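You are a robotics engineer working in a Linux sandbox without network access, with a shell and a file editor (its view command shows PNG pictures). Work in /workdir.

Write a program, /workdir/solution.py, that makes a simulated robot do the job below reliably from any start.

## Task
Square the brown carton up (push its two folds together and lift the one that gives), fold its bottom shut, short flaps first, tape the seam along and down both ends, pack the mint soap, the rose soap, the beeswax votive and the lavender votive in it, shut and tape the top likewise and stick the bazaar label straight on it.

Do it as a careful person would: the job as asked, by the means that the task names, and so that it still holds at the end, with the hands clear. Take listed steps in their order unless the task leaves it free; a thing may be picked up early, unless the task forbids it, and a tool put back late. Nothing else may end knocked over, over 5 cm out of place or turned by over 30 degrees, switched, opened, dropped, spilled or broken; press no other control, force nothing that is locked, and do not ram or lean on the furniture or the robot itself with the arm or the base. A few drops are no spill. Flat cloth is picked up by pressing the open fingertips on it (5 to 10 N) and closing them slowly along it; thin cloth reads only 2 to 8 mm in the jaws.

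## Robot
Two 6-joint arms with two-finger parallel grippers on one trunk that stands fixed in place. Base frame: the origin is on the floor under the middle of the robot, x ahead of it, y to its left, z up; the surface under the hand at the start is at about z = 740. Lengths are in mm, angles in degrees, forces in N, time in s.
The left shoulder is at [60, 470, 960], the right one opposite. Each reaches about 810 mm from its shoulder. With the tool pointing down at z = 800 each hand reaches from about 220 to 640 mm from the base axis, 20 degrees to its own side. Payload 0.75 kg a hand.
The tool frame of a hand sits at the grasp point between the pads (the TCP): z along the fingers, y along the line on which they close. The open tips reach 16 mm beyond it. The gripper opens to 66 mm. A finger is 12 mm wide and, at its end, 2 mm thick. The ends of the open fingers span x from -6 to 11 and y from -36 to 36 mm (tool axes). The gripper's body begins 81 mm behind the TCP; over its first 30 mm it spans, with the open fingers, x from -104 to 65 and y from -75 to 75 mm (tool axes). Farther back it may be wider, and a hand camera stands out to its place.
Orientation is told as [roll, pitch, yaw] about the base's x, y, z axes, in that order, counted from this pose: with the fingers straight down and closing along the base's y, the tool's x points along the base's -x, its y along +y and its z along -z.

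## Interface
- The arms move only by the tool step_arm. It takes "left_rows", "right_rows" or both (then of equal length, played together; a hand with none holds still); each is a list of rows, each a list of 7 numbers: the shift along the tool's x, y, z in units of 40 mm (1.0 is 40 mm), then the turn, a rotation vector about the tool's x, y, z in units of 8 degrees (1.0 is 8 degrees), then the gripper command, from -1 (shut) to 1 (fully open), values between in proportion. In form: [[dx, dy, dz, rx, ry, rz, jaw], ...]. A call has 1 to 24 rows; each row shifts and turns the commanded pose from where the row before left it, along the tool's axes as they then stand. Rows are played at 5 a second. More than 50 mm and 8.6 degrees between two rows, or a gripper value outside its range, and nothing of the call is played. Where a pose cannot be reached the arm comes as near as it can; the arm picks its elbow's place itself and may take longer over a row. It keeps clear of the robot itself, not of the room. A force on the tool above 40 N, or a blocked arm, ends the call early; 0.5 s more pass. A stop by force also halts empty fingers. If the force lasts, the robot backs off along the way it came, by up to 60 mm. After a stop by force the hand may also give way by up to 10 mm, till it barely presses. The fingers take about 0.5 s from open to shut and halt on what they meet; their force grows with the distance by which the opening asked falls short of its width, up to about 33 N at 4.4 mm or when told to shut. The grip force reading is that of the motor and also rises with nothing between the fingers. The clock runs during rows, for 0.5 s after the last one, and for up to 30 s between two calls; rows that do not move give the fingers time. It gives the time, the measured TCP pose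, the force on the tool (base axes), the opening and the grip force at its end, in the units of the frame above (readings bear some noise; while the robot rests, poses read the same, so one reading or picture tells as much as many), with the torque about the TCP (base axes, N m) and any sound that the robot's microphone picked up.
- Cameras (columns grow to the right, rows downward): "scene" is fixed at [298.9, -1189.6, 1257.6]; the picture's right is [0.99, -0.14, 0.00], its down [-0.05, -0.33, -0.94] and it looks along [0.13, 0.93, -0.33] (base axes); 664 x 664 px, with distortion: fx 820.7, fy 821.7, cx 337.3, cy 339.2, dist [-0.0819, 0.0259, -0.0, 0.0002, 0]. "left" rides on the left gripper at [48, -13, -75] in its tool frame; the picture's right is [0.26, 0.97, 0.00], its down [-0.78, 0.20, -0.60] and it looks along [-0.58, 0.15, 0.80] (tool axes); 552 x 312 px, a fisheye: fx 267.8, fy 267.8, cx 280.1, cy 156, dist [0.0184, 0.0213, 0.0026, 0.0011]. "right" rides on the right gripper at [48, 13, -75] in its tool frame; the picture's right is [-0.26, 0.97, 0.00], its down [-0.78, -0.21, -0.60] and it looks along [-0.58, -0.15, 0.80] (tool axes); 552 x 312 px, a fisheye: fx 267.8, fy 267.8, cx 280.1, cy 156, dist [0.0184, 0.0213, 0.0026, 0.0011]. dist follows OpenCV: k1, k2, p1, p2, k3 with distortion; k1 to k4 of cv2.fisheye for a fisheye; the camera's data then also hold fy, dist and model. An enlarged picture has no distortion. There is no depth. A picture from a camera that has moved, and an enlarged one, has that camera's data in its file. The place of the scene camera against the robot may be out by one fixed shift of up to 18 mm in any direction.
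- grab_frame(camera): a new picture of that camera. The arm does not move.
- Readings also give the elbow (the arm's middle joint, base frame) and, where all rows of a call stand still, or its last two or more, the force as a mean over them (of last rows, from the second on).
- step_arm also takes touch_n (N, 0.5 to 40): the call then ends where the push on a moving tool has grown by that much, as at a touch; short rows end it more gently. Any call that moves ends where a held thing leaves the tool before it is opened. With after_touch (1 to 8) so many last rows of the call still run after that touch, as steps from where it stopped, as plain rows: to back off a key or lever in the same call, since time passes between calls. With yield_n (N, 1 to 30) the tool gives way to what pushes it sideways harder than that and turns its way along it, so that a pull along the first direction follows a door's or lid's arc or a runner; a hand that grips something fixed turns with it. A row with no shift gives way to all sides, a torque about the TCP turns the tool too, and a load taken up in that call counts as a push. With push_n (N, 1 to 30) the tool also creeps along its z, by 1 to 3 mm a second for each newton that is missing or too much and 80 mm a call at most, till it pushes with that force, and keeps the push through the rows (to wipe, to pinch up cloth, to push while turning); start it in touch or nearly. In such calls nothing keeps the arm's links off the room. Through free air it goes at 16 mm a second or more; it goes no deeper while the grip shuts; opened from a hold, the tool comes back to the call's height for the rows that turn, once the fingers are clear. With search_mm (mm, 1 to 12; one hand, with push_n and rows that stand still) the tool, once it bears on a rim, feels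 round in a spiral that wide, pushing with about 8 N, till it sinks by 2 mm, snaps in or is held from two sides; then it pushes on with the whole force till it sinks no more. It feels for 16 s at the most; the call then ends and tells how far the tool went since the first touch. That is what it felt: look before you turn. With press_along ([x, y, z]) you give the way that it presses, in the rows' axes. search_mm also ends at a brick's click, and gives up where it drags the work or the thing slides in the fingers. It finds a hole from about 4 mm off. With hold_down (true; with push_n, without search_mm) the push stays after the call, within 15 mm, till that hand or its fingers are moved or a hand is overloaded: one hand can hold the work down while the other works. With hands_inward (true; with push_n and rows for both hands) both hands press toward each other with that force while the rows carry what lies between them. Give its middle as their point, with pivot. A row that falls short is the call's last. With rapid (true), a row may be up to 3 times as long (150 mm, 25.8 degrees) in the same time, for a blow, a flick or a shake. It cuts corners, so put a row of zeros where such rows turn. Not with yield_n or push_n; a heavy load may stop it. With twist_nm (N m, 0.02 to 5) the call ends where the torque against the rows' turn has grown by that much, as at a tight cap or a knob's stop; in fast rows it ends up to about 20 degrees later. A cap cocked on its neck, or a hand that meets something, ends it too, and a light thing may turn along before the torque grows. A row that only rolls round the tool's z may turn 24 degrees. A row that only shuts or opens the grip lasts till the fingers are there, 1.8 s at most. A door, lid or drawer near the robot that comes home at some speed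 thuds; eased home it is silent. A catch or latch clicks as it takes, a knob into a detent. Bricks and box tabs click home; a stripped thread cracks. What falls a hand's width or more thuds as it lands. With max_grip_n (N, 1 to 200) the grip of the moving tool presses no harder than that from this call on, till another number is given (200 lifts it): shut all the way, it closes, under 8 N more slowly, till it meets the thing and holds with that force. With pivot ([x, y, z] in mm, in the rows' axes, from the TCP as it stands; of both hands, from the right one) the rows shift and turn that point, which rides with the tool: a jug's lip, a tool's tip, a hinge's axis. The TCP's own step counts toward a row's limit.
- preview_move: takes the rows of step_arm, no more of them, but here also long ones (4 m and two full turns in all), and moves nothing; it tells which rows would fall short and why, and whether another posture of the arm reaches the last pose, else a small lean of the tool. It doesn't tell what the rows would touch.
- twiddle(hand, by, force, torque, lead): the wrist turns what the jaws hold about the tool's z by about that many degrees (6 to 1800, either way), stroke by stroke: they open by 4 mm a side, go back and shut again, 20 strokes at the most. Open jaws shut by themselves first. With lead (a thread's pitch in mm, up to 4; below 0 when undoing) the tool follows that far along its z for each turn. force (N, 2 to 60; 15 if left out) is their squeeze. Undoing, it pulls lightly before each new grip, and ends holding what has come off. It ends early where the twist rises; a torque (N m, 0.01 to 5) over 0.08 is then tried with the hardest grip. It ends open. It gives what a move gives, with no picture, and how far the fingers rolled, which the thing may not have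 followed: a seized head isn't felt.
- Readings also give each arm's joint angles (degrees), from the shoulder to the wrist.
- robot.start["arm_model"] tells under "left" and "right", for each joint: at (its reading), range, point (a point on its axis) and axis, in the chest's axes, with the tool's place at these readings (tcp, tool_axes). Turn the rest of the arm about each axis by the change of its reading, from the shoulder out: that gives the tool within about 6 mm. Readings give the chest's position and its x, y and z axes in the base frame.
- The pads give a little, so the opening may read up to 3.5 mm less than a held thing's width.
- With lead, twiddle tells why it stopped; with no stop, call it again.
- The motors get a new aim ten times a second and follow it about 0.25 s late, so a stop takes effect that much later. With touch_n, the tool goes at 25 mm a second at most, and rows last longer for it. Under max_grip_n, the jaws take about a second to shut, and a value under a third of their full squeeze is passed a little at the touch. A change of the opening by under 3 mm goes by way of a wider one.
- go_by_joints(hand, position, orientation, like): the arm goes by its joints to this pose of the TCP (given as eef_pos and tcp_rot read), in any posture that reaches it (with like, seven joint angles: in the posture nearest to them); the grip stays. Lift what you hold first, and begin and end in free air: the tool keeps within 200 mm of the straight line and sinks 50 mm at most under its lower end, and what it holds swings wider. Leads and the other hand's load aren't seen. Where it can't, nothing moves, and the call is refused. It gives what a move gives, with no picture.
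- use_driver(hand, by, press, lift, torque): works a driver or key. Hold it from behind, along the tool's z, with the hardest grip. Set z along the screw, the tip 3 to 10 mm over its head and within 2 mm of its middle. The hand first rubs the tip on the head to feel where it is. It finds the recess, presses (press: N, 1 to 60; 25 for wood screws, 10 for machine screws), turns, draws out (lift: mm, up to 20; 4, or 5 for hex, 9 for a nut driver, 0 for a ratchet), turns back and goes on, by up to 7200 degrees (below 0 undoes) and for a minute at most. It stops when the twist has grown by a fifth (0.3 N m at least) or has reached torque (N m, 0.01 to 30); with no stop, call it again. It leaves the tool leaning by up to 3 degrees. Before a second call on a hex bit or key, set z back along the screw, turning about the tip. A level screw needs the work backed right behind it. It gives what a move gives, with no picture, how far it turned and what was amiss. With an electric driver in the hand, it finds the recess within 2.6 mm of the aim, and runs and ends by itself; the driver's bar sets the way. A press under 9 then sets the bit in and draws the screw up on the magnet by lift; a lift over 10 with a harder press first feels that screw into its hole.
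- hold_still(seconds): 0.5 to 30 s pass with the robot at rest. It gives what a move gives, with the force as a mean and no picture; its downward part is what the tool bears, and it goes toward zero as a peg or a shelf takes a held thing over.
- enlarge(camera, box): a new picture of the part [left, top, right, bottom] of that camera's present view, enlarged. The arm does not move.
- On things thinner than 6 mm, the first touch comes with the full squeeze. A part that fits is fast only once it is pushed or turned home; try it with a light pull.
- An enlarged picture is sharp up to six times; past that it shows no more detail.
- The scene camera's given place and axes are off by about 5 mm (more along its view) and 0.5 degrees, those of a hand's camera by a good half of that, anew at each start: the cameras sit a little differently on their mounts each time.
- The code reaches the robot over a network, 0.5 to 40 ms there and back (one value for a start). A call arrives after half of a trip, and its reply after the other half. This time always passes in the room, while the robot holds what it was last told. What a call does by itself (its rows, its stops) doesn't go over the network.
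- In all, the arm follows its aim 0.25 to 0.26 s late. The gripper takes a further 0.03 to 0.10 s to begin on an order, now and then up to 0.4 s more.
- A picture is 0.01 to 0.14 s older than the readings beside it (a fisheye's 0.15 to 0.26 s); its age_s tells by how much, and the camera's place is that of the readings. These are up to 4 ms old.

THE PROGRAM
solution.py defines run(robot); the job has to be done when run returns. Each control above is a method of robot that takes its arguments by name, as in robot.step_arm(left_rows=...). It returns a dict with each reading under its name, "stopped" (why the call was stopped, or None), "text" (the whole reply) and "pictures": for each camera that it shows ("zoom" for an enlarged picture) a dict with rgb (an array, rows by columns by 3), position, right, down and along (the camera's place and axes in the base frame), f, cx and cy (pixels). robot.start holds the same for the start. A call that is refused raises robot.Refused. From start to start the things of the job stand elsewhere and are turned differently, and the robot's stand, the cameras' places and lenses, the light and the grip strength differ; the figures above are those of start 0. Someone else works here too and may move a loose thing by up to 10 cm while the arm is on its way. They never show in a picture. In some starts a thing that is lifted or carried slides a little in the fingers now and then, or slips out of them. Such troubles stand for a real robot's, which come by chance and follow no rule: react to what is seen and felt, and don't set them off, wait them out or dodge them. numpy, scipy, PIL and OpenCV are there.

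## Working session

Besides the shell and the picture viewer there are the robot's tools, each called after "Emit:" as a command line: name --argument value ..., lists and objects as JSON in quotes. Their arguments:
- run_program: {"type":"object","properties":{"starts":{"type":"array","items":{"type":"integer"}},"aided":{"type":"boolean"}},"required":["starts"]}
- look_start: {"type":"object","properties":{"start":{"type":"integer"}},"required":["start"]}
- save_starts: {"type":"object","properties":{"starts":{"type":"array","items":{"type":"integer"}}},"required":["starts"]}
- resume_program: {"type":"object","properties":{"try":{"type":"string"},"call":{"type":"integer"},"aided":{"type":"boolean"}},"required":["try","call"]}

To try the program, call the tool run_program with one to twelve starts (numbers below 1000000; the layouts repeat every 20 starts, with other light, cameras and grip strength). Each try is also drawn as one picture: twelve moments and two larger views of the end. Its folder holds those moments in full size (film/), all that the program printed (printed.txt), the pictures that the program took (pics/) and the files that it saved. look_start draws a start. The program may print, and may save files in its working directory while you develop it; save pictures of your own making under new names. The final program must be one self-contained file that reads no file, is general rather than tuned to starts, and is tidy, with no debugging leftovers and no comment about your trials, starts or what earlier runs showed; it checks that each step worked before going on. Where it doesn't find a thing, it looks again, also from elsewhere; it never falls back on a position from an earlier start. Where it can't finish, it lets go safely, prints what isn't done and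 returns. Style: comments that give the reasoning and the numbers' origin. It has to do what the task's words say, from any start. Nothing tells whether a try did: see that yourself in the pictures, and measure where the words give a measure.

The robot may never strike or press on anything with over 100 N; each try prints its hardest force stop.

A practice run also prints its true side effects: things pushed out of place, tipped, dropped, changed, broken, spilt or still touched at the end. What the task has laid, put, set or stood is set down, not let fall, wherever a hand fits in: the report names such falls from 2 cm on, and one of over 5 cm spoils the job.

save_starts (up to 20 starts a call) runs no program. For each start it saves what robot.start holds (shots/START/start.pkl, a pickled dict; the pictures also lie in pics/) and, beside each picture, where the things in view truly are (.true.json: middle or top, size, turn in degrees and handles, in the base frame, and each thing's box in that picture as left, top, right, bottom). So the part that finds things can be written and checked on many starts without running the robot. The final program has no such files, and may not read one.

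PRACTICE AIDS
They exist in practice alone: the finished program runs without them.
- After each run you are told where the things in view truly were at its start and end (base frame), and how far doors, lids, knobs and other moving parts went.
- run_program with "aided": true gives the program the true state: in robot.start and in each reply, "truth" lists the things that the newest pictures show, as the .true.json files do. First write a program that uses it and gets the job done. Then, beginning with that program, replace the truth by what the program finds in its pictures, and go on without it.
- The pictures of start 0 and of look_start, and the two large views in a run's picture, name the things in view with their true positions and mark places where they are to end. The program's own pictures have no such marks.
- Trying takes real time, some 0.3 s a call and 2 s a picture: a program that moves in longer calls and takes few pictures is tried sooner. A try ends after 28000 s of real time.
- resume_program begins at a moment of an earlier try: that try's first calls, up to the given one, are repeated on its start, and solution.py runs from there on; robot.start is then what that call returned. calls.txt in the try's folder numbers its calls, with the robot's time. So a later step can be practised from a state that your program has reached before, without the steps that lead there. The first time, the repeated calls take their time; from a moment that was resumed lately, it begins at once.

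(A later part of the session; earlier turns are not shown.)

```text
truly, at the start (base frame, mm): brown carton middle [346.0, -242.0, 742.0], turned -87.0 degrees; mint soap middle [367.0, 30.0, 753.0], turned -105.0 degrees; brown carton inside top [302.0, -244.0, 818.0], turned -87.0 degrees; rose soap middle [467.0, 64.0, 753.0], turned 93.0 degrees; beeswax votive middle [345.0, 120.0, 758.0], turned -22.0 degrees; lavender votive middle [355.0, -53.0, 758.0], turned 12.0 degrees; bazaar label middle [586.0, -47.0, 815.0], turned -85.0 degrees; brown carton back wall middle [353.0, -392.0, 751.0], turned to 178.0 degrees (shut 90.0, open 0.0); brown carton left wall middle [345.0, -207.0, 748.0], turned to 2.0 degrees (shut 90.0, open 0.0); brown carton back top flap middle [442.0, -388.0, 751.0], turned to 0.0 degrees (shut 90.0, open 0.0); brown carton front top flap middle [435.0, -238.0, 742.0], turned to 0.0 degrees (shut 90.0, open 0.0); brown carton left top flap middle [430.0, -203.0, 748.0], turned to 0.0 degrees (shut 90.0, open 0.0); brown carton back bottom flap middle [264.0, -396.0, 751.0], turned to 0.0 degrees (shut 90.0, open 0.0); brown carton right wall middle [355.0, -427.0, 744.0], turned to 2.0 degrees (shut 90.0, open 0.0); brown carton front bottom flap middle [258.0, -246.0, 742.0], turned to 0.0 degrees (shut 90.0, open 0.0); brown carton left bottom flap middle [260.0, -211.0, 748.0], turned to 0.0 degrees (shut 90.0, open 0.0)
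truly, at the end (base frame, mm): brown carton middle [461.0, -158.0, 792.0], turned -48.0 degrees; bazaar label middle [422.0, -193.0, 845.0], turned -138.0 degrees; brown carton back top flap middle [380.0, -240.0, 843.0], turned to 90.1 degrees (shut 90.0, open 0.0); brown carton right top flap middle [455.0, -267.0, 839.0], turned to 90.0 degrees (shut 90.0, open 0.0); brown carton back wall middle [352.0, -266.0, 792.0], turned to 92.5 degrees (shut 90.0, open 0.0); brown carton right wall middle [482.0, -294.0, 792.0], turned to 87.5 degrees (shut 90.0, open 0.0); red tape gun middle [461.0, -607.0, 769.0], turned 24.0 degrees; brown carton front top flap middle [433.0, -183.0, 843.0], turned to 90.3 degrees (shut 90.0, open 0.0); brown carton left top flap middle [358.0, -156.0, 839.0], turned to 90.0 degrees (shut 90.0, open 0.0); brown carton back bottom flap middle [380.0, -240.0, 742.0], turned to 90.0 degrees (shut 90.0, open 0.0); brown carton left wall middle [331.0, -129.0, 792.0], turned to 87.5 degrees (shut 90.0, open 0.0); brown carton left bottom flap middle [358.0, -156.0, 745.0], turned to 89.7 degrees (shut 90.0, open 0.0)
truly, parts that move: brown carton back wall turns from 90 (shut) to 0 (open) degrees: 178 at the start, 63.6 to 178 on the way, 92.5 at the end; brown carton left wall turns from 90 (shut) to 0 (open) degrees: 2 at the start, 2 to 116.4 on the way, 87.5 at the end; brown carton back top flap turns from 90 (shut) to 0 (open) degrees: 0 at the start, -45.7 to 90.4 on the way, 90.1 at the end; brown carton front top flap turns from 90 (shut) to 0 (open) degrees: 0 at the start, -34.3 to 90.4 on the way, 90.3 at the end; brown carton left top flap turns from 90 (shut) to 0 (open) degrees: 0 at the start, -0.1 to 161.3 on the way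, 90 at the end; brown carton back bottom flap turns from 90 (shut) to 0 (open) degrees: 0 at the start, -13.4 to 90.4 on the way, 90 at the end; brown carton right wall turns from 90 (shut) to 0 (open) degrees: 2 at the start, 2 to 116.4 on the way, 87.5 at the end; brown carton front bottom flap turns from 90 (shut) to 0 (open) degrees: 0 at the start, -1.5 to 90.4 on the way, 90 at the end

start 1070: the program ran to its end; ended at 1708 s after 923 calls; force stops 1, the hardest at 40 N; side effects: none; picture: runs/100_start1070/film.png
truly, at the start (base frame, mm): brown carton middle [439.0, -146.0, 742.0], turned -93.0 degrees; mint soap middle [297.0, 37.0, 753.0], turned 89.0 degrees; brown carton inside top [395.0, -144.0, 818.0], turned -93.0 degrees; rose soap middle [410.0, 147.0, 753.0], turned 34.0 degrees; beeswax votive middle [550.0, 10.0, 758.0], turned 175.0 degrees; lavender votive middle [460.0, 52.0, 758.0], turned 46.0 degrees; bazaar label middle [567.0, 125.0, 815.0], turned -90.0 degrees; brown carton left bottom flap middle [356.0, -107.0, 748.0], turned to 0.0 degrees (shut 90.0, open 0.0); brown carton front bottom flap middle [351.0, -142.0, 742.0], turned to 0.0 degrees (shut 90.0, open 0.0); brown carton left wall middle [441.0, -111.0, 748.0], turned to 2.0 degrees (shut 90.0, open 0.0); brown carton back bottom flap middle [343.0, -291.0, 751.0], turned to 0.0 degrees (shut 90.0, open 0.0); brown carton back wall middle [431.0, -296.0, 751.0], turned to 178.0 degrees (shut 90.0, open 0.0); brown carton right bottom flap middle [345.0, -326.0, 744.0], turned to -0.0 degrees (shut 90.0, open 0.0); brown carton left top flap middle [526.0, -116.0, 748.0], turned to 0.0 degrees (shut 90.0, open 0.0); brown carton front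 top flap middle [528.0, -151.0, 742.0], turned to 0.0 degrees (shut 90.0, open 0.0); brown carton back top flap middle [520.0, -301.0, 751.0], turned to 0.0 degrees (shut 90.0, open 0.0)
truly, at the end (base frame, mm): brown carton middle [452.0, -151.0, 792.0], turned -48.0 degrees; bazaar label middle [418.0, -186.0, 845.0], turned -137.0 degrees; brown carton back top flap middle [372.0, -234.0, 843.0], turned to 90.1 degrees (shut 90.0, open 0.0); brown carton right top flap middle [447.0, -261.0, 839.0], turned to 90.0 degrees (shut 90.0, open 0.0); brown carton back wall middle [343.0, -260.0, 792.0], turned to 92.6 degrees (shut 90.0, open 0.0); brown carton right wall middle [473.0, -288.0, 792.0], turned to 87.4 degrees (shut 90.0, open 0.0); brown carton front top flap middle [424.0, -177.0, 843.0], turned to 90.3 degrees (shut 90.0, open 0.0); brown carton left top flap middle [349.0, -150.0, 839.0], turned to 90.0 degrees (shut 90.0, open 0.0); brown carton back bottom flap middle [372.0, -234.0, 742.0], turned to 90.0 degrees (shut 90.0, open 0.0); red tape gun middle [571.0, -486.0, 769.0], turned 22.0 degrees; brown carton left wall middle [322.0, -123.0, 792.0], turned to 87.4 degrees (shut 90.0, open 0.0); brown carton front bottom flap middle [424.0, -177.0, 742.0], turned to 90.0 degrees (shut 90.0, open 0.0); brown carton left bottom flap middle [349.0, -150.0, 745.0], turned to 89.7 degrees (shut 90.0, open 0.0); label feeder middle [593.0, 125.0, 777.0], turned -90.0 degrees
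truly, parts that move: brown carton left bottom flap turns from 90 (shut) to 0 (open) degrees: 0 at the start, 0 to 168.2 on the way, 89.7 at the end; brown carton front bottom flap turns from 90 (shut) to 0 (open) degrees: 0 at the start, -1.5 to 90.4 on the way, 90 at the end; brown carton left wall turns from 90 (shut) to 0 (open) degrees: 2 at the start, 2 to 117.2 on the way, 87.4 at the end; brown carton back bottom flap turns from 90 (shut) to 0 (open) degrees: 0 at the start, -2.4 to 90.4 on the way, 90 at the end; brown carton back wall turns from 90 (shut) to 0 (open) degrees: 178 at the start, 62.8 to 178 on the way, 92.6 at the end; brown carton right bottom flap turns from 90 (shut) to 0 (open) degrees: -0 at the start, -0.1 to 165.9 on the way, 89.7 at the end; brown carton left top flap turns from 90 (shut) to 0 (open) degrees: 0 at the start, 0 to 168.7 on the way, 90 at the end; brown carton front top flap turns from 90 (shut) to 0 (open) degrees: 0 at the start, -36.5 to 90.3 on the way, 90.3 at the end

start 1068: the program ran to its end; ended at 1764 s after 935 calls; force stops 0; side effects: none; picture: runs/100_start1068/film.png
truly, at the start (base frame, mm): brown carton middle [454.0, -125.0, 742.0], turned -65.0 degrees; mint soap middle [392.0, 204.0, 753.0], turned 61.0 degrees; brown carton inside top [413.0, -144.0, 818.0], turned -65.0 degrees; rose soap middle [517.0, 201.0, 753.0], turned -69.0 degrees; beeswax votive middle [393.0, 113.0, 758.0], turned -170.0 degrees; lavender votive middle [483.0, 77.0, 758.0], turned 166.0 degrees; bazaar label middle [644.0, 117.0, 815.0], turned -76.0 degrees; brown carton left bottom flap middle [362.0, -130.0, 748.0], turned to 0.0 degrees (shut 90.0, open 0.0); brown carton front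 bottom flap middle [374.0, -163.0, 742.0], turned to 0.0 degrees (shut 90.0, open 0.0); brown carton left wall middle [439.0, -94.0, 748.0], turned to 2.0 degrees (shut 90.0, open 0.0); brown carton left top flap middle [516.0, -57.0, 748.0], turned to 0.0 degrees (shut 90.0, open 0.0); brown carton back bottom flap middle [438.0, -299.0, 751.0], turned to 0.0 degrees (shut 90.0, open 0.0); brown carton front top flap middle [534.0, -87.0, 742.0], turned to 0.0 degrees (shut 90.0, open 0.0); brown carton back wall middle [518.0, -261.0, 751.0], turned to 178.0 degrees (shut 90.0, open 0.0); brown carton right bottom flap middle [456.0, -329.0, 744.0], turned to -0.0 degrees (shut 90.0, open 0.0); brown carton right wall middle [533.0, -293.0, 744.0], turned to 2.0 degrees (shut 90.0, open 0.0)
truly, at the end (base frame, mm): brown carton middle [454.0, -151.0, 792.0], turned -48.0 degrees; bazaar label middle [420.0, -184.0, 845.0], turned -137.0 degrees; brown carton back top flap middle [373.0, -234.0, 843.0], turned to 90.2 degrees (shut 90.0, open 0.0); brown carton right top flap middle [448.0, -261.0, 839.0], turned to 90.2 degrees (shut 90.0, open 0.0); brown carton back wall middle [345.0, -259.0, 792.0], turned to 92.6 degrees (shut 90.0, open 0.0); brown carton right wall middle [475.0, -288.0, 792.0], turned to 87.4 degrees (shut 90.0, open 0.0); brown carton front top flap middle [426.0, -177.0, 843.0], turned to 90.3 degrees (shut 90.0, open 0.0); brown carton left top flap middle [351.0, -150.0, 838.0], turned to 91.3 degrees (shut 90.0, open 0.0); brown carton back bottom flap middle [373.0, -234.0, 742.0], turned to 90.0 degrees (shut 90.0, open 0.0); brown carton left wall middle [324.0, -123.0, 792.0], turned to 87.4 degrees (shut 90.0, open 0.0)
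truly, parts that move: brown carton left bottom flap turns from 90 (shut) to 0 (open) degrees: 0 at the start, 0 to 168.3 on the way, 89.7 at the end; brown carton front bottom flap turns from 90 (shut) to 0 (open) degrees: 0 at the start, -1.5 to 90.4 on the way, 90 at the end; brown carton left wall turns from 90 (shut) to 0 (open) degrees: 2 at the start, 2 to 117.6 on the way, 87.4 at the end; brown carton left top flap turns from 90 (shut) to 0 (open) degrees: 0 at the start, 0 to 170.8 on the way, 91.3 at the end; brown carton back bottom flap turns from 90 (shut) to 0 (open) degrees: 0 at the start, -2.5 to 90.4 on the way, 90 at the end; brown carton front top flap turns from 90 (shut) to 0 (open) degrees: 0 at the start, -40.7 to 90.4 on the way, 90.3 at the end; brown carton back wall turns from 90 (shut) to 0 (open) degrees: 178 at the start, 62.4 to 178 on the way, 92.6 at the end; brown carton right bottom flap turns from 90 (shut) to 0 (open) degrees: -0 at the start, -0 to 168 on the way, 89.7 at the end

start 1071: the program ran to its end; ended at 1796 s after 955 calls; force stops 0; side effects: none; picture: runs/100_start1071/film.png
truly, at the start (base frame, mm): brown carton middle [458.0, -155.0, 742.0], turned -62.0 degrees; mint soap middle [301.0, -13.0, 753.0], turned 81.0 degrees; brown carton inside top [419.0, -176.0, 818.0], turned -62.0 degrees; rose soap middle [318.0, 83.0, 753.0], turned -128.0 degrees; beeswax votive middle [417.0, 96.0, 758.0], turned 5.0 degrees; lavender votive middle [491.0, 15.0, 758.0], turned -50.0 degrees; bazaar label middle [543.0, 151.0, 815.0], turned -96.0 degrees; brown carton left bottom flap middle [367.0, -164.0, 748.0], turned to 0.0 degrees (shut 90.0, open 0.0); brown carton front bottom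 flap middle [380.0, -197.0, 742.0], turned to 0.0 degrees (shut 90.0, open 0.0); brown carton left wall middle [442.0, -124.0, 748.0], turned to 2.0 degrees (shut 90.0, open 0.0); brown carton back bottom flap middle [449.0, -329.0, 751.0], turned to 0.0 degrees (shut 90.0, open 0.0); brown carton left top flap middle [517.0, -85.0, 748.0], turned to 0.0 degrees (shut 90.0, open 0.0); brown carton back wall middle [528.0, -288.0, 751.0], turned to 178.0 degrees (shut 90.0, open 0.0); brown carton front top flap middle [537.0, -114.0, 742.0], turned to 0.0 degrees (shut 90.0, open 0.0); brown carton right bottom flap middle [469.0, -359.0, 744.0], turned to -0.0 degrees (shut 90.0, open 0.0); brown carton right wall middle [545.0, -319.0, 744.0], turned to 2.0 degrees (shut 90.0, open 0.0)
truly, at the end (base frame, mm): brown carton middle [455.0, -148.0, 792.0], turned -49.0 degrees; bazaar label middle [421.0, -180.0, 845.0], turned -138.0 degrees; brown carton back top flap middle [373.0, -229.0, 843.0], turned to 90.2 degrees (shut 90.0, open 0.0); brown carton right top flap middle [447.0, -257.0, 839.0], turned to 90.0 degrees (shut 90.0, open 0.0); brown carton back wall middle [344.0, -254.0, 792.0], turned to 92.5 degrees (shut 90.0, open 0.0); brown carton right wall middle [474.0, -285.0, 792.0], turned to 87.5 degrees (shut 90.0, open 0.0); brown carton front top flap middle [427.0, -173.0, 843.0], turned to 90.3 degrees (shut 90.0, open 0.0); brown carton left top flap middle [352.0, -145.0, 839.0], turned to 90.0 degrees (shut 90.0, open 0.0); brown carton back bottom flap middle [373.0, -229.0, 742.0], turned to 90.0 degrees (shut 90.0, open 0.0); red tape gun middle [549.0, -514.0, 769.0], turned 12.0 degrees; label feeder middle [569.0, 148.0, 777.0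], turned -96.0 degrees; brown carton left wall middle [326.0, -117.0, 792.0], turned to 87.5 degrees (shut 90.0, open 0.0)
truly, parts that move: brown carton left bottom flap turns from 90 (shut) to 0 (open) degrees: 0 at the start, 0 to 162.8 on the way, 89.7 at the end; brown carton front bottom flap turns from 90 (shut) to 0 (open) degrees: 0 at the start, -1.5 to 90.3 on the way, 90 at the end; brown carton left wall turns from 90 (shut) to 0 (open) degrees: 2 at the start, 2 to 118.2 on the way, 87.5 at the end; brown carton back bottom flap turns from 90 (shut) to 0 (open) degrees: 0 at the start, -3.9 to 90.3 on the way, 90 at the end; brown carton left top flap turns from 90 (shut) to 0 (open) degrees: 0 at the start, 0 to 169 on the way, 90 at the end; brown carton back wall turns from 90 (shut) to 0 (open) degrees: 178 at the start, 61.8 to 178 on the way, 92.5 at the end; brown carton front top flap turns from 90 (shut) to 0 (open) degrees: 0 at the start, -34.1 to 90.3 on the way, 90.3 at the end; brown carton right bottom flap turns from 90 (shut) to 0 (open) degrees: -0 at the start, -0 to 165.3 on the way, 89.7 at the end

start 1060: the program ran to its end; ended at 1791 s after 940 calls; force stops 0; side effects: none; picture: runs/100_start1060/film.png
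truly, at the start (base frame, mm): mint soap middle [352.0, 87.0, 753.0], turned 80.0 degrees; brown carton inside top [429.0, -99.0, 818.0], turned -97.0 degrees; rose soap middle [454.0, 107.0, 753.0], turned 168.0 degrees; beeswax votive middle [385.0, 200.0, 758.0], turned 64.0 degrees; lavender votive middle [567.0, 69.0, 758.0], turned 111.0 degrees; bazaar label middle [561.0, 187.0, 815.0], turned -75.0 degrees; brown carton front bottom flap middle [385.0, -93.0, 742.0], turned to 0.0 degrees (shut 90.0, open 0.0); brown carton back bottom flap middle [366.0, -242.0, 751.0], turned to 0.0 degrees (shut 90.0, open 0.0); brown carton left bottom flap middle [393.0, -59.0, 748.0], turned to 0.0 degrees (shut 90.0, open 0.0); brown carton right bottom flap middle [365.0, -277.0, 744.0], turned to -0.0 degrees (shut 90.0, open 0.0); brown carton back wall middle [454.0, -253.0, 751.0], turned to 178.0 degrees (shut 90.0, open 0.0); brown carton left wall middle [477.0, -70.0, 748.0], turned to 2.0 degrees (shut 90.0, open 0.0); brown carton right wall middle [449.0, -288.0, 744.0], turned to 2.0 degrees (shut 90.0, open 0.0); label feeder middle [586.0, 194.0, 777.0], turned -75.0 degrees; brown carton front top flap middle [561.0, -116.0, 742.0], turned to 0.0 degrees (shut 90.0, open 0.0); brown carton left top flap middle [562.0, -81.0, 748.0], turned to 0.0 degrees (shut 90.0, open 0.0)
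truly, at the end (base frame, mm): brown carton middle [450.0, -142.0, 792.0], turned -47.0 degrees; bazaar label middle [415.0, -176.0, 845.0], turned -137.0 degrees; brown carton back top flap middle [369.0, -224.0, 843.0], turned to 90.1 degrees (shut 90.0, open 0.0); brown carton right top flap middle [444.0, -251.0, 839.0], turned to 90.0 degrees (shut 90.0, open 0.0); brown carton back wall middle [340.0, -250.0, 792.0], turned to 92.1 degrees (shut 90.0, open 0.0); brown carton right wall middle [471.0, -278.0, 792.0], turned to 87.9 degrees (shut 90.0, open 0.0); red tape gun middle [525.0, -464.0, 769.0], turned 23.0 degrees; brown carton front top flap middle [422.0, -168.0, 843.0], turned to 90.3 degrees (shut 90.0, open 0.0); brown carton left top flap middle [346.0, -141.0, 839.0], turned to 90.0 degrees (shut 90.0, open 0.0); brown carton back bottom flap middle [368.0, -224.0, 742.0], turned to 90.0 degrees (shut 90.0, open 0.0); label feeder middle [586.0, 194.0, 777.0], turned -75.0 degrees; brown carton left wall middle [319.0, -114.0, 792.0], turned to 87.9 degrees (shut 90.0, open 0.0)
truly, parts that move: brown carton front bottom flap turns from 90 (shut) to 0 (open) degrees: 0 at the start, -1.5 to 90.4 on the way, 90 at the end; brown carton back bottom flap turns from 90 (shut) to 0 (open) degrees: 0 at the start, -3.2 to 90.4 on the way, 90 at the end; brown carton left bottom flap turns from 90 (shut) to 0 (open) degrees: 0 at the start, 0 to 168.9 on the way, 89.7 at the end; brown carton right bottom flap turns from 90 (shut) to 0 (open) degrees: -0 at the start, -0 to 163.7 on the way, 89.7 at the end; brown carton back wall turns from 90 (shut) to 0 (open) degrees: 178 at the start, 62 to 178 on the way, 92.1 at the end; brown carton left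 wall turns from 90 (shut) to 0 (open) degrees: 2 at the start, 2 to 118 on the way, 87.9 at the end; brown carton right wall turns from 90 (shut) to 0 (open) degrees: 2 at the start, 2 to 118 on the way, 87.9 at the end; brown carton front top flap turns from 90 (shut) to 0 (open) degrees: 0 at the start, -41.2 to 90.4 on the way, 90.3 at the end

start 1023: the program ran to its end; ended at 2249 s after 1164 calls; force stops 1, the hardest at 41 N; side effects: none; picture: runs/100_start1023/film.png
truly, at the start (base frame, mm): brown carton middle [448.0, -230.0, 742.0], turned -56.0 degrees; mint soap middle [624.0, -140.0, 753.0], turned -44.0 degrees; brown carton inside top [411.0, -255.0, 818.0], turned -56.0 degrees; rose soap middle [412.0, 90.0, 753.0], turned 178.0 degrees; beeswax votive middle [340.0, 112.0, 758.0], turned -119.0 degrees; lavender votive middle [480.0, -2.0, 758.0], turned 153.0 degrees; bazaar label middle [629.0, 44.0, 815.0], turned -83.0 degrees; brown carton left bottom flap middle [358.0, -249.0, 748.0], turned to 0.0 degrees (shut 90.0, open 0.0); brown carton left wall middle [428.0, -201.0, 748.0], turned to 2.0 degrees (shut 90.0, open 0.0); brown carton front bottom flap middle [374.0, -280.0, 742.0], turned to 0.0 degrees (shut 90.0, open 0.0); brown carton left top flap middle [498.0, -154.0, 748.0], turned to 0.0 degrees (shut 90.0, open 0.0); brown carton front top flap middle [521.0, -180.0, 742.0], turned to 0.0 degrees (shut 90.0, open 0.0); brown carton back bottom flap middle [459.0, -404.0, 751.0], turned to 0.0 degrees (shut 90.0, open 0.0); brown carton back wall middle [532.0, -354.0, 751.0], turned to 178.0 degrees (shut 90.0, open 0.0); label feeder middle [655.0, 48.0, 777.0], turned -83.0 degrees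; brown carton right bottom flap middle [482.0, -431.0, 744.0], turned to -0.0 degrees (shut 90.0, open 0.0)
truly, at the end (base frame, mm): brown carton middle [319.0, -62.0, 792.0], turned -15.0 degrees; mint soap middle [281.0, -98.0, 759.0], turned 8.0 degrees; brown carton inside top [299.0, -137.0, 748.0], turned -15.0 degrees; rose soap middle [324.0, -176.0, 760.0], turned 8.0 degrees; beeswax votive middle [331.0, -103.0, 764.0], turned -165.0 degrees; bazaar label middle [313.0, -95.0, 872.0], turned -102.0 degrees; brown carton front top flap middle [311.0, -92.0, 866.0], turned to 53.4 degrees (shut 90.0, open 0.0); brown carton back top flap middle [292.0, -182.0, 866.0], turned to 53.2 degrees (shut 90.0, open 0.0); brown carton right top flap middle [373.0, -157.0, 840.0], turned to 89.7 degrees (shut 90.0, open 0.0); brown carton left top flap middle [231.0, -117.0, 839.0], turned to 91.0 degrees (shut 90.0, open 0.0); brown carton right wall middle [410.0, -166.0, 793.0], turned to 88.2 degrees (shut 90.0, open 0.0); brown carton back wall middle [284.0, -212.0, 793.0], turned to 91.8 degrees (shut 90.0, open 0.0); brown carton left wall middle [193.0, -109.0, 792.0], turned to 88.2 degrees (shut 90.0, open 0.0); brown carton front bottom flap middle [309.0, -99.0, 742.0], turned to 89.9 degrees (shut 90.0, open 0.0); brown carton back bottom flap middle [294.0, -175.0, 742.0], turned to 89.9 degrees (shut 90.0, open 0.0); brown carton left bottom flap middle [231.0, -117.0, 746.0], turned to 89.7 degrees (shut 90.0, open 0.0)
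truly, parts that move: brown carton left bottom flap turns from 90 (shut) to 0 (open) degrees: 0 at the start, 0 to 163.9 on the way, 89.7 at the end; brown carton left wall turns from 90 (shut) to 0 (open) degrees: 2 at the start, 2 to 119.1 on the way, 88.2 at the end; brown carton front bottom flap turns from 90 (shut) to 0 (open) degrees: 0 at the start, -1.5 to 90.4 on the way, 89.9 at the end; brown carton left top flap turns from 90 (shut) to 0 (open) degrees: 0 at the start, 0 to 170.3 on the way, 91 at the end; brown carton front top flap turns from 90 (shut) to 0 (open) degrees: 0 at the start, -39.7 to 90.4 on the way, 53.4 at the end; brown carton back bottom flap turns from 90 (shut) to 0 (open) degrees: 0 at the start, -2.7 to 90.4 on the way, 89.9 at the end; brown carton back wall turns from 90 (shut) to 0 (open) degrees: 178 at the start, 60.9 to 178 on the way, 91.8 at the end; brown carton right bottom flap turns from 90 (shut) to 0 (open) degrees: -0 at the start, -0 to 162.6 on the way, 89.7 at the end

start 1034: the program ran to its end; ended at 2228 s after 1214 calls; force stops 0; side effects: none; picture: runs/100_start1034/film.png
truly, at the start (base frame, mm): mint soap middle [468.0, 55.0, 753.0], turned 26.0 degrees; brown carton inside top [442.0, -135.0, 818.0], turned -82.0 degrees; rose soap middle [546.0, 148.0, 753.0], turned 175.0 degrees; beeswax votive middle [348.0, 116.0, 758.0], turned 92.0 degrees; lavender votive middle [439.0, 173.0, 758.0], turned 180.0 degrees; bazaar label middle [642.0, 61.0, 815.0], turned -65.0 degrees; brown carton left bottom flap middle [397.0, -106.0, 748.0], turned to 0.0 degrees (shut 90.0, open 0.0); brown carton front bottom flap middle [398.0, -141.0, 742.0], turned to 0.0 degrees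 (shut 90.0, open 0.0); brown carton left wall middle [481.0, -94.0, 748.0], turned to 2.0 degrees (shut 90.0, open 0.0); brown carton back bottom flap middle [420.0, -290.0, 751.0], turned to 0.0 degrees (shut 90.0, open 0.0); brown carton right bottom flap middle [429.0, -324.0, 744.0], turned to -0.0 degrees (shut 90.0, open 0.0); brown carton back wall middle [508.0, -277.0, 751.0], turned to 178.0 degrees (shut 90.0, open 0.0); brown carton left top flap middle [565.0, -82.0, 748.0], turned to 0.0 degrees (shut 90.0, open 0.0); brown carton front top flap middle [574.0, -116.0, 742.0], turned to 0.0 degrees (shut 90.0, open 0.0); brown carton right wall middle [513.0, -312.0, 744.0], turned to 2.0 degrees (shut 90.0, open 0.0); brown carton back top flap middle [596.0, -264.0, 751.0], turned to 0.0 degrees (shut 90.0, open 0.0)
truly, at the end (base frame, mm): brown carton middle [457.0, -143.0, 792.0], turned -46.0 degrees; bazaar label middle [423.0, -179.0, 845.0], turned -136.0 degrees; brown carton back top flap middle [378.0, -227.0, 843.0], turned to 90.1 degrees (shut 90.0, open 0.0); brown carton right top flap middle [454.0, -252.0, 839.0], turned to 90.0 degrees (shut 90.0, open 0.0); brown carton back wall middle [351.0, -253.0, 792.0], turned to 92.6 degrees (shut 90.0, open 0.0); brown carton right wall middle [481.0, -279.0, 792.0], turned to 87.4 degrees (shut 90.0, open 0.0); red tape gun middle [499.0, -491.0, 769.0], turned 17.0 degrees; brown carton front top flap middle [430.0, -169.0, 843.0], turned to 90.3 degrees (shut 90.0, open 0.0); brown carton left top flap middle [354.0, -143.0, 839.0], turned to 90.0 degrees (shut 90.0, open 0.0); brown carton back bottom flap middle [378.0, -227.0, 742.0], turned to 90.0 degrees (shut 90.0, open 0.0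); brown carton left wall middle [327.0, -117.0, 792.0], turned to 87.4 degrees (shut 90.0, open 0.0)
truly, parts that move: brown carton left bottom flap turns from 90 (shut) to 0 (open) degrees: 0 at the start, -0.1 to 172 on the way, 89.7 at the end; brown carton front bottom flap turns from 90 (shut) to 0 (open) degrees: 0 at the start, -1.5 to 90.4 on the way, 90 at the end; brown carton left wall turns from 90 (shut) to 0 (open) degrees: 2 at the start, 2 to 121.1 on the way, 87.4 at the end; brown carton back bottom flap turns from 90 (shut) to 0 (open) degrees: 0 at the start, -6.6 to 90.4 on the way, 90 at the end; brown carton right bottom flap turns from 90 (shut) to 0 (open) degrees: -0 at the start, -0 to 172 on the way, 89.7 at the end; brown carton back wall turns from 90 (shut) to 0 (open) degrees: 178 at the start, 58.9 to 178 on the way, 92.6 at the end; brown carton left top flap turns from 90 (shut) to 0 (open) degrees: 0 at the start, 0 to 162.4 on the way, 90 at the end; brown carton front top flap turns from 90 (shut) to 0 (open) degrees: 0 at the start, -33.4 to 90.4 on the way, 90.3 at the end

start 1062: the program ran to its end; ended at 1857 s after 1006 calls; force stops 0; side effects: none; picture: runs/100_start1062/film.png
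truly, at the start (base frame, mm): mint soap middle [350.0, 62.0, 753.0], turned 69.0 degrees; brown carton inside top [445.0, -126.0, 818.0], turned -109.0 degrees; rose soap middle [384.0, 198.0, 753.0], turned 153.0 degrees; beeswax votive middle [492.0, 93.0, 758.0], turned -67.0 degrees; lavender votive middle [605.0, 75.0, 758.0], turned 20.0 degrees; bazaar label middle [592.0, 201.0, 815.0], turned -86.0 degrees; brown carton back bottom flap middle [355.0, -254.0, 751.0], turned to 0.0 degrees (shut 90.0, open 0.0); brown carton front bottom flap middle [403.0, -112.0, 742.0], turned to 0.0 degrees (shut 90.0, open 0.0); brown carton left bottom flap middle [418.0, -80.0, 748.0], turned to 0.0 degrees (shut 90.0, open 0.0); brown carton right bottom flap middle [347.0, -288.0, 744.0], turned to -0.0 degrees (shut 90.0, open 0.0); brown carton back wall middle [439.0, -282.0, 751.0], turned to 178.0 degrees (shut 90.0, open 0.0); brown carton left wall middle [498.0, -107.0, 748.0], turned to 2.0 degrees (shut 90.0, open 0.0); brown carton right wall middle [428.0, -316.0, 744.0], turned to 2.0 degrees (shut 90.0, open 0.0); brown carton back top flap middle [523.0, -311.0, 751.0], turned to 0.0 degrees (shut 90.0, open 0.0); brown carton front top flap middle [571.0, -169.0, 742.0], turned to 0.0 degrees (shut 90.0, open 0.0); brown carton left top flap middle [579.0, -134.0, 748.0], turned to 0.0 degrees (shut 90.0, open 0.0)
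truly, at the end (base frame, mm): brown carton middle [460.0, -150.0, 792.0], turned -49.0 degrees; rose soap middle [404.0, -243.0, 759.0], turned -33.0 degrees; bazaar label middle [421.0, -183.0, 845.0], turned -139.0 degrees; brown carton back top flap middle [377.0, -231.0, 843.0], turned to 90.2 degrees (shut 90.0, open 0.0); brown carton right top flap middle [452.0, -259.0, 839.0], turned to 90.0 degrees (shut 90.0, open 0.0); brown carton back wall middle [349.0, -256.0, 792.0], turned to 92.6 degrees (shut 90.0, open 0.0); brown carton right wall middle [478.0, -287.0, 792.0], turned to 87.4 degrees (shut 90.0, open 0.0); brown carton front top flap middle [431.0, -175.0, 843.0], turned to 90.3 degrees (shut 90.0, open 0.0); brown carton back bottom flap middle [377.0, -231.0, 742.0], turned to 90.0 degrees (shut 90.0, open 0.0); brown carton right bottom flap middle [452.0, -259.0, 745.0], turned to 89.7 degrees (shut 90.0, open 0.0); brown carton left wall middle [331.0, -119.0, 792.0], turned to 87.4 degrees (shut 90.0, open 0.0); label feeder middle [618.0, 203.0, 777.0], turned -86.0 degrees; red tape gun middle [613.0, -491.0, 769.0], turned 4.0 degrees
truly, parts that move: brown carton back bottom flap turns from 90 (shut) to 0 (open) degrees: 0 at the start, -2.6 to 90.3 on the way, 90 at the end; brown carton front bottom flap turns from 90 (shut) to 0 (open) degrees: 0 at the start, -1.5 to 90.4 on the way, 90 at the end; brown carton left bottom flap turns from 90 (shut) to 0 (open) degrees: 0 at the start, 0 to 168.4 on the way, 89.7 at the end; brown carton right bottom flap turns from 90 (shut) to 0 (open) degrees: -0 at the start, -0 to 167.5 on the way, 89.7 at the end; brown carton back wall turns from 90 (shut) to 0 (open) degrees: 178 at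 the start, 63 to 178 on the way, 92.6 at the end; brown carton left wall turns from 90 (shut) to 0 (open) degrees: 2 at the start, 2 to 117 on the way, 87.4 at the end; brown carton right wall turns from 90 (shut) to 0 (open) degrees: 2 at the start, 2 to 117 on the way, 87.4 at the end; brown carton back top flap turns from 90 (shut) to 0 (open) degrees: 0 at the start, -46.7 to 90.4 on the way, 90.2 at the end

start 128: the program ran to its end; ended at 1978 s after 1054 calls; force stops 0; side effects: none; picture: runs/100_start128/film.png
truly, at the start (base frame, mm): brown carton middle [454.0, -125.0, 742.0], turned -65.0 degrees; mint soap middle [392.0, 204.0, 753.0], turned 61.0 degrees; brown carton inside top [413.0, -144.0, 818.0], turned -65.0 degrees; rose soap middle [517.0, 201.0, 753.0], turned -69.0 degrees; beeswax votive middle [393.0, 113.0, 758.0], turned -170.0 degrees; lavender votive middle [483.0, 77.0, 758.0], turned 166.0 degrees; bazaar label middle [644.0, 117.0, 815.0], turned -76.0 degrees; brown carton left bottom flap middle [362.0, -130.0, 748.0], turned to 0.0 degrees (shut 90.0, open 0.0); brown carton front bottom flap middle [374.0, -163.0, 742.0], turned to 0.0 degrees (shut 90.0, open 0.0); brown carton left wall middle [439.0, -94.0, 748.0], turned to 2.0 degrees (shut 90.0, open 0.0); brown carton left top flap middle [516.0, -57.0, 748.0], turned to 0.0 degrees (shut 90.0, open 0.0); brown carton back bottom flap middle [438.0, -299.0, 751.0], turned to 0.0 degrees (shut 90.0, open 0.0); brown carton front top flap middle [534.0, -87.0, 742.0], turned to 0.0 degrees (shut 90.0, open 0.0); brown carton back wall middle [518.0, -261.0, 751.0], turned to 178.0 degrees (shut 90.0, open 0.0); brown carton back top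 flap middle [598.0, -223.0, 751.0], turned to 0.0 degrees (shut 90.0, open 0.0); red tape gun middle [623.0, -424.0, 769.0], turned 14.0 degrees
truly, at the end (base frame, mm): brown carton middle [453.0, -148.0, 792.0], turned -49.0 degrees; bazaar label middle [419.0, -182.0, 845.0], turned -138.0 degrees; brown carton back top flap middle [371.0, -230.0, 843.0], turned to 90.2 degrees (shut 90.0, open 0.0); brown carton right top flap middle [445.0, -258.0, 838.0], turned to 91.6 degrees (shut 90.0, open 0.0); brown carton back wall middle [342.0, -255.0, 792.0], turned to 92.5 degrees (shut 90.0, open 0.0); brown carton right wall middle [472.0, -286.0, 792.0], turned to 87.5 degrees (shut 90.0, open 0.0); brown carton front top flap middle [424.0, -174.0, 843.0], turned to 90.3 degrees (shut 90.0, open 0.0); brown carton left top flap middle [350.0, -145.0, 839.0], turned to 90.0 degrees (shut 90.0, open 0.0); brown carton left wall middle [324.0, -118.0, 792.0], turned to 87.5 degrees (shut 90.0, open 0.0); brown carton front bottom flap middle [424.0, -174.0, 742.0], turned to 90.0 degrees (shut 90.0, open 0.0); brown carton left bottom flap middle [350.0, -145.0, 745.0], turned to 89.7 degrees (shut 90.0, open 0.0)
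truly, parts that move: brown carton left bottom flap turns from 90 (shut) to 0 (open) degrees: 0 at the start, 0 to 168.2 on the way, 89.7 at the end; brown carton front bottom flap turns from 90 (shut) to 0 (open) degrees: 0 at the start, -1.6 to 90.4 on the way, 90 at the end; brown carton left wall turns from 90 (shut) to 0 (open) degrees: 2 at the start, 2 to 123.4 on the way, 87.5 at the end; brown carton left top flap turns from 90 (shut) to 0 (open) degrees: 0 at the start, 0 to 168.4 on the way, 90 at the end; brown carton back bottom flap turns from 90 (shut) to 0 (open) degrees: 0 at the start, -3 to 90.4 on the way, 90 at the end; brown carton front top flap turns from 90 (shut) to 0 (open) degrees: 0 at the start, -71.9 to 90.4 on the way, 90.3 at the end; brown carton back wall turns from 90 (shut) to 0 (open) degrees: 178 at the start, 56.6 to 178 on the way, 92.5 at the end; brown carton back top flap turns from 90 (shut) to 0 (open) degrees: 0 at the start, -53.7 to 90.4 on the way, 90.2 at the end
```

```bash
cd /workdir && cat fin/*.py > solution.py; cp -r fin fin_100; grep -h -c DONE runs/100_*/log.txt | tr '\n' ' '; grep -i "trouble\|STOP\|SKIP\|CAP\|thud" runs/100_*/log.txt | cut -c10-190; for d in runs/100_*; do echo -n "$(grep -c lay_strip $d/log.txt) "; done; echo; awk '/pack the lavender/{f=1} f' runs/100_start1023/log.txt | cut -c1-170 | tail -75
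```

```text
1 0 1 1 1 1 1 1 1 1 1 1 start1023/log.txt:  [164] STOP stopped in row 14 (right hand): the force on the tool passed its limit at 41 N (
start1023/log.txt:[164] trouble in fold the bottom's short flaps : the right hand was stopped: stopped in row 14 (right hand): the force on the tool passed its limit at 41 N (the re
start1023/log.txt:  [209] STOP stopped in row 15 (right hand): the held thing left the tool; the commanded pose
start1023/log.txt:  [258] STOP stopped in row 14 (right hand): the held thing left the tool; the commanded pose
start1023/log.txt:  [363] STOP stopped in row 10 (right hand): the held thing left the tool; the commanded pose
start1023/log.txt:[363] trouble in shut and tape the bottom : the right hand was stopped: stopped in row 10 (right hand): the held thing left the tool; the commanded pose is now the
start1023/log.txt:  [490] heard thud
start1023/log.txt:  [490] STOP stopped in row 15 (right hand): the held thing left the tool; the commanded pose
start1023/log.txt:[490] trouble in shut and tape the bottom : the right hand was stopped: stopped in row 15 (right hand): the held thing left the tool; the commanded pose is now the
start1023/log.txt:[929] trouble in shut and tape the top : no way is found to grip the tape gun
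start1023/log.txt:[963] trouble in shut and tape the top : no way is found to grip the tape gun
start1023/log.txt:[996] trouble in shut and tape the top : no way is found to grip the tape gun
start1023/log.txt:[1029] trouble in shut and tape the top : no way is found to grip the tape gun
start1023/log.txt:[1029] SKIP shut and tape the top no way is found to grip the tape gun
start1023/log.txt:[1089] trouble in press the label down : the label does not lie straight on the carton
start1023/log.txt:[1113] trouble in press the label down : the label does not lie straight on the carton
start1023/log.txt:[1139] trouble in press the label down : the label does not lie straight on the carton
start1023/log.txt:[1163] trouble in press the label down : the label does not lie straight on the carton
start1023/log.txt:[1163] TROUBLE press the label down the label does not lie straight on the carton
start1034/log.txt:  [872] STOP stopped in row 14 (right hand): the held thing left the tool; the commanded pose
start1041/log.txt:  [214] STOP stopped in row 14 (right hand): the held thing left the tool; the commanded pose
start1049/log.txt:  [327] STOP stopped in row 10 (right hand): the held thing left the tool; the commanded pose
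start1049/log.txt:[327] trouble in shut and tape the bottom : the right hand was stopped: stopped in row 10 (right hand): the held thing left the tool; the commanded pose is now the
start1049/log.txt:  [715] STOP stopped in row 14 (right hand): the held thing left the tool; the commanded pose
start1049/log.txt:  [842] STOP stopped in row 8 (right hand): the held thing left the tool; the commanded pose 
start1049/log.txt:[842] trouble in shut and tape the top : the right hand was stopped: stopped in row 8 (right hand): the held thing left the tool; the commanded pose is now the mea
start1060/log.txt:  [203] STOP stopped in row 14 (right hand): the held thing left the tool; the commanded pose
start1062/log.txt:  [224] STOP stopped in row 14 (right hand): the held thing left the tool; the commanded pose
start1068/log.txt:  [177] STOP stopped in row 16 (right hand): the held thing left the tool; the commanded pose
start1070/log.txt:  [68] STOP stopped in row 1 (right hand): the force on the tool passed its limit at 40 N (t
start1071/log.txt:  [204] STOP stopped in row 14 (right hand): the held thing left the tool; the commanded pose
2 2 4 2 2 4 2 2 2 2 2 2 
[779] t=1481 pack the lavender votive [ 26.   41.4 -28.4] yaw 113 tilt 7
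  [780] bend left 0
   [806] see [ 375. -151.  130.   91.   47.  -24.    0.  -23.] 0.87 324
  [806] crease_short 0
   [813] see [ 376. -148.  130.   91.   91.  -24.    2.  -19.] 0.86 260
  [813] bend right 2
   [834] see [ 397. -177.  129.   91.   92.  -24.   44.  -19.] 0.8 257
  [834] crease_short 2
   [844] see [ 399. -176.  130.   92.   91.  -24.   90.  -20.] 0.83 258
[844] t=1602 fold the top's short flaps | inside nan -50.0 tilt nan walls [88.2, 88.2, 91.8] bottom [89.7, 89.7, 90.0, 90.0] top [91.2, 90.3, -18.6, -23.5]
    [844] is_taped False 0
   [861] see [ 398. -176.  130.   92.   91.    0.   90.    3.] 0.85 265
  [861] bend left 3
   [884] see [ 396. -142.  128.   92.   91.    0.   89.   46.] 0.85 276
  [884] bend right 1
   [904] see [ 362. -158.  130.   92.   95.   44.   86.   41.] 0.91 296
  [904] carry False
   [919] see [ 399. -198.  133.   92.   91.   44.   95.   41.] 0.94 267
   [927] see [ 399. -198.  133.   91.   91.   87.   95.   91.] 0.87 112
[929] trouble in shut and tape the top : no way is found to grip the tape gun
   [946] see [ 395. -189.  132.   92.   91.   55.   94.   54.] 0.96 302
    [953] is_taped False 0
   [961] see [ 392. -189.  132.   92.   91.   82.   94.   84.] 0.82 131
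[963] trouble in shut and tape the top : no way is found to grip the tape gun
   [979] see [ 391. -182.  132.   92.   92.   55.   92.   54.] 0.96 303
    [986] is_taped False 0
   [994] see [ 390. -182.  132.   91.   92.   86.   92.   89.] 0.8 92
[996] trouble in shut and tape the top : no way is found to grip the tape gun
   [1012] see [ 387. -174.  131.   92.   93.   55.   92.   54.] 0.95 312
    [1019] is_taped False 0
   [1027] see [ 386. -176.  131.   91.   93.   89.   92.   93.] 0.85 87
[1029] trouble in shut and tape the top : no way is found to grip the tape gun
[1029] SKIP shut and tape the top no way is found to grip the tape gun
[1042] t=2007 shut and tape the top | inside nan -52.0 tilt nan walls [88.3, 88.3, 91.7] bottom [89.7, 89.7, 90.0, 90.0] top [91.4, 90.2, 53.3, 53.3]
  [1043] peel_label
   [1057] see [ 384. -166.  131.   92.   93.   89.   92.   94.] 0.87 100
    [1062] see_label (np.float64(0.6538929398124367), np.float64(130.57027586421995), array([ 383.6, -165.8,  844.8]), {'centre': [409.0, -152.0, 967.0], 'yaw': -139.0, '
    [1089] see_label (None, np.float64(130.57027586421995), array([ 383.6, -165.8,  844.8]), {'centre': [396.0, -127.0, 874.0], 'yaw': -137.0, 'tilt': 41}) 0
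[1089] trouble in press the label down : the label does not lie straight on the carton
   [1099] see [ 362. -158.  129.   92.   95.   54.   91.   49.] 0.84 260
    [1113] see_label (None, np.float64(129.4697172034965), array([ 362.3, -157.6,  844.8]), {'centre': [377.0, -120.0, 872.0], 'yaw': -134.0, 'tilt': 37}) 0
[1113] trouble in press the label down : the label does not lie straight on the carton
   [1123] see [ 346. -150.  132.   92.   96.   55.   88.   54.] 0.84 260
    [1139] see_label (None, np.float64(132.45834377137962), array([ 345.5, -149.9,  844.8]), {'centre': [353.0, -117.0, 877.0], 'yaw': -125.0, 'tilt': 48}) 0
[1139] trouble in press the label down : the label does not lie straight on the carton
   [1149] see [ 324. -156.  142.   92.   96.   55.   88.   43.] 0.83 242
    [1163] see_label (None, np.float64(141.71623095536538), array([ 323.7, -156.5,  844.8]), {'centre': [313.0, -95.0, 872.0], 'yaw': -102.0, 'tilt': 37}) 0
[1163] trouble in press the label down : the label does not lie straight on the carton
[1163] TROUBLE press the label down the label does not lie straight on the carton
```

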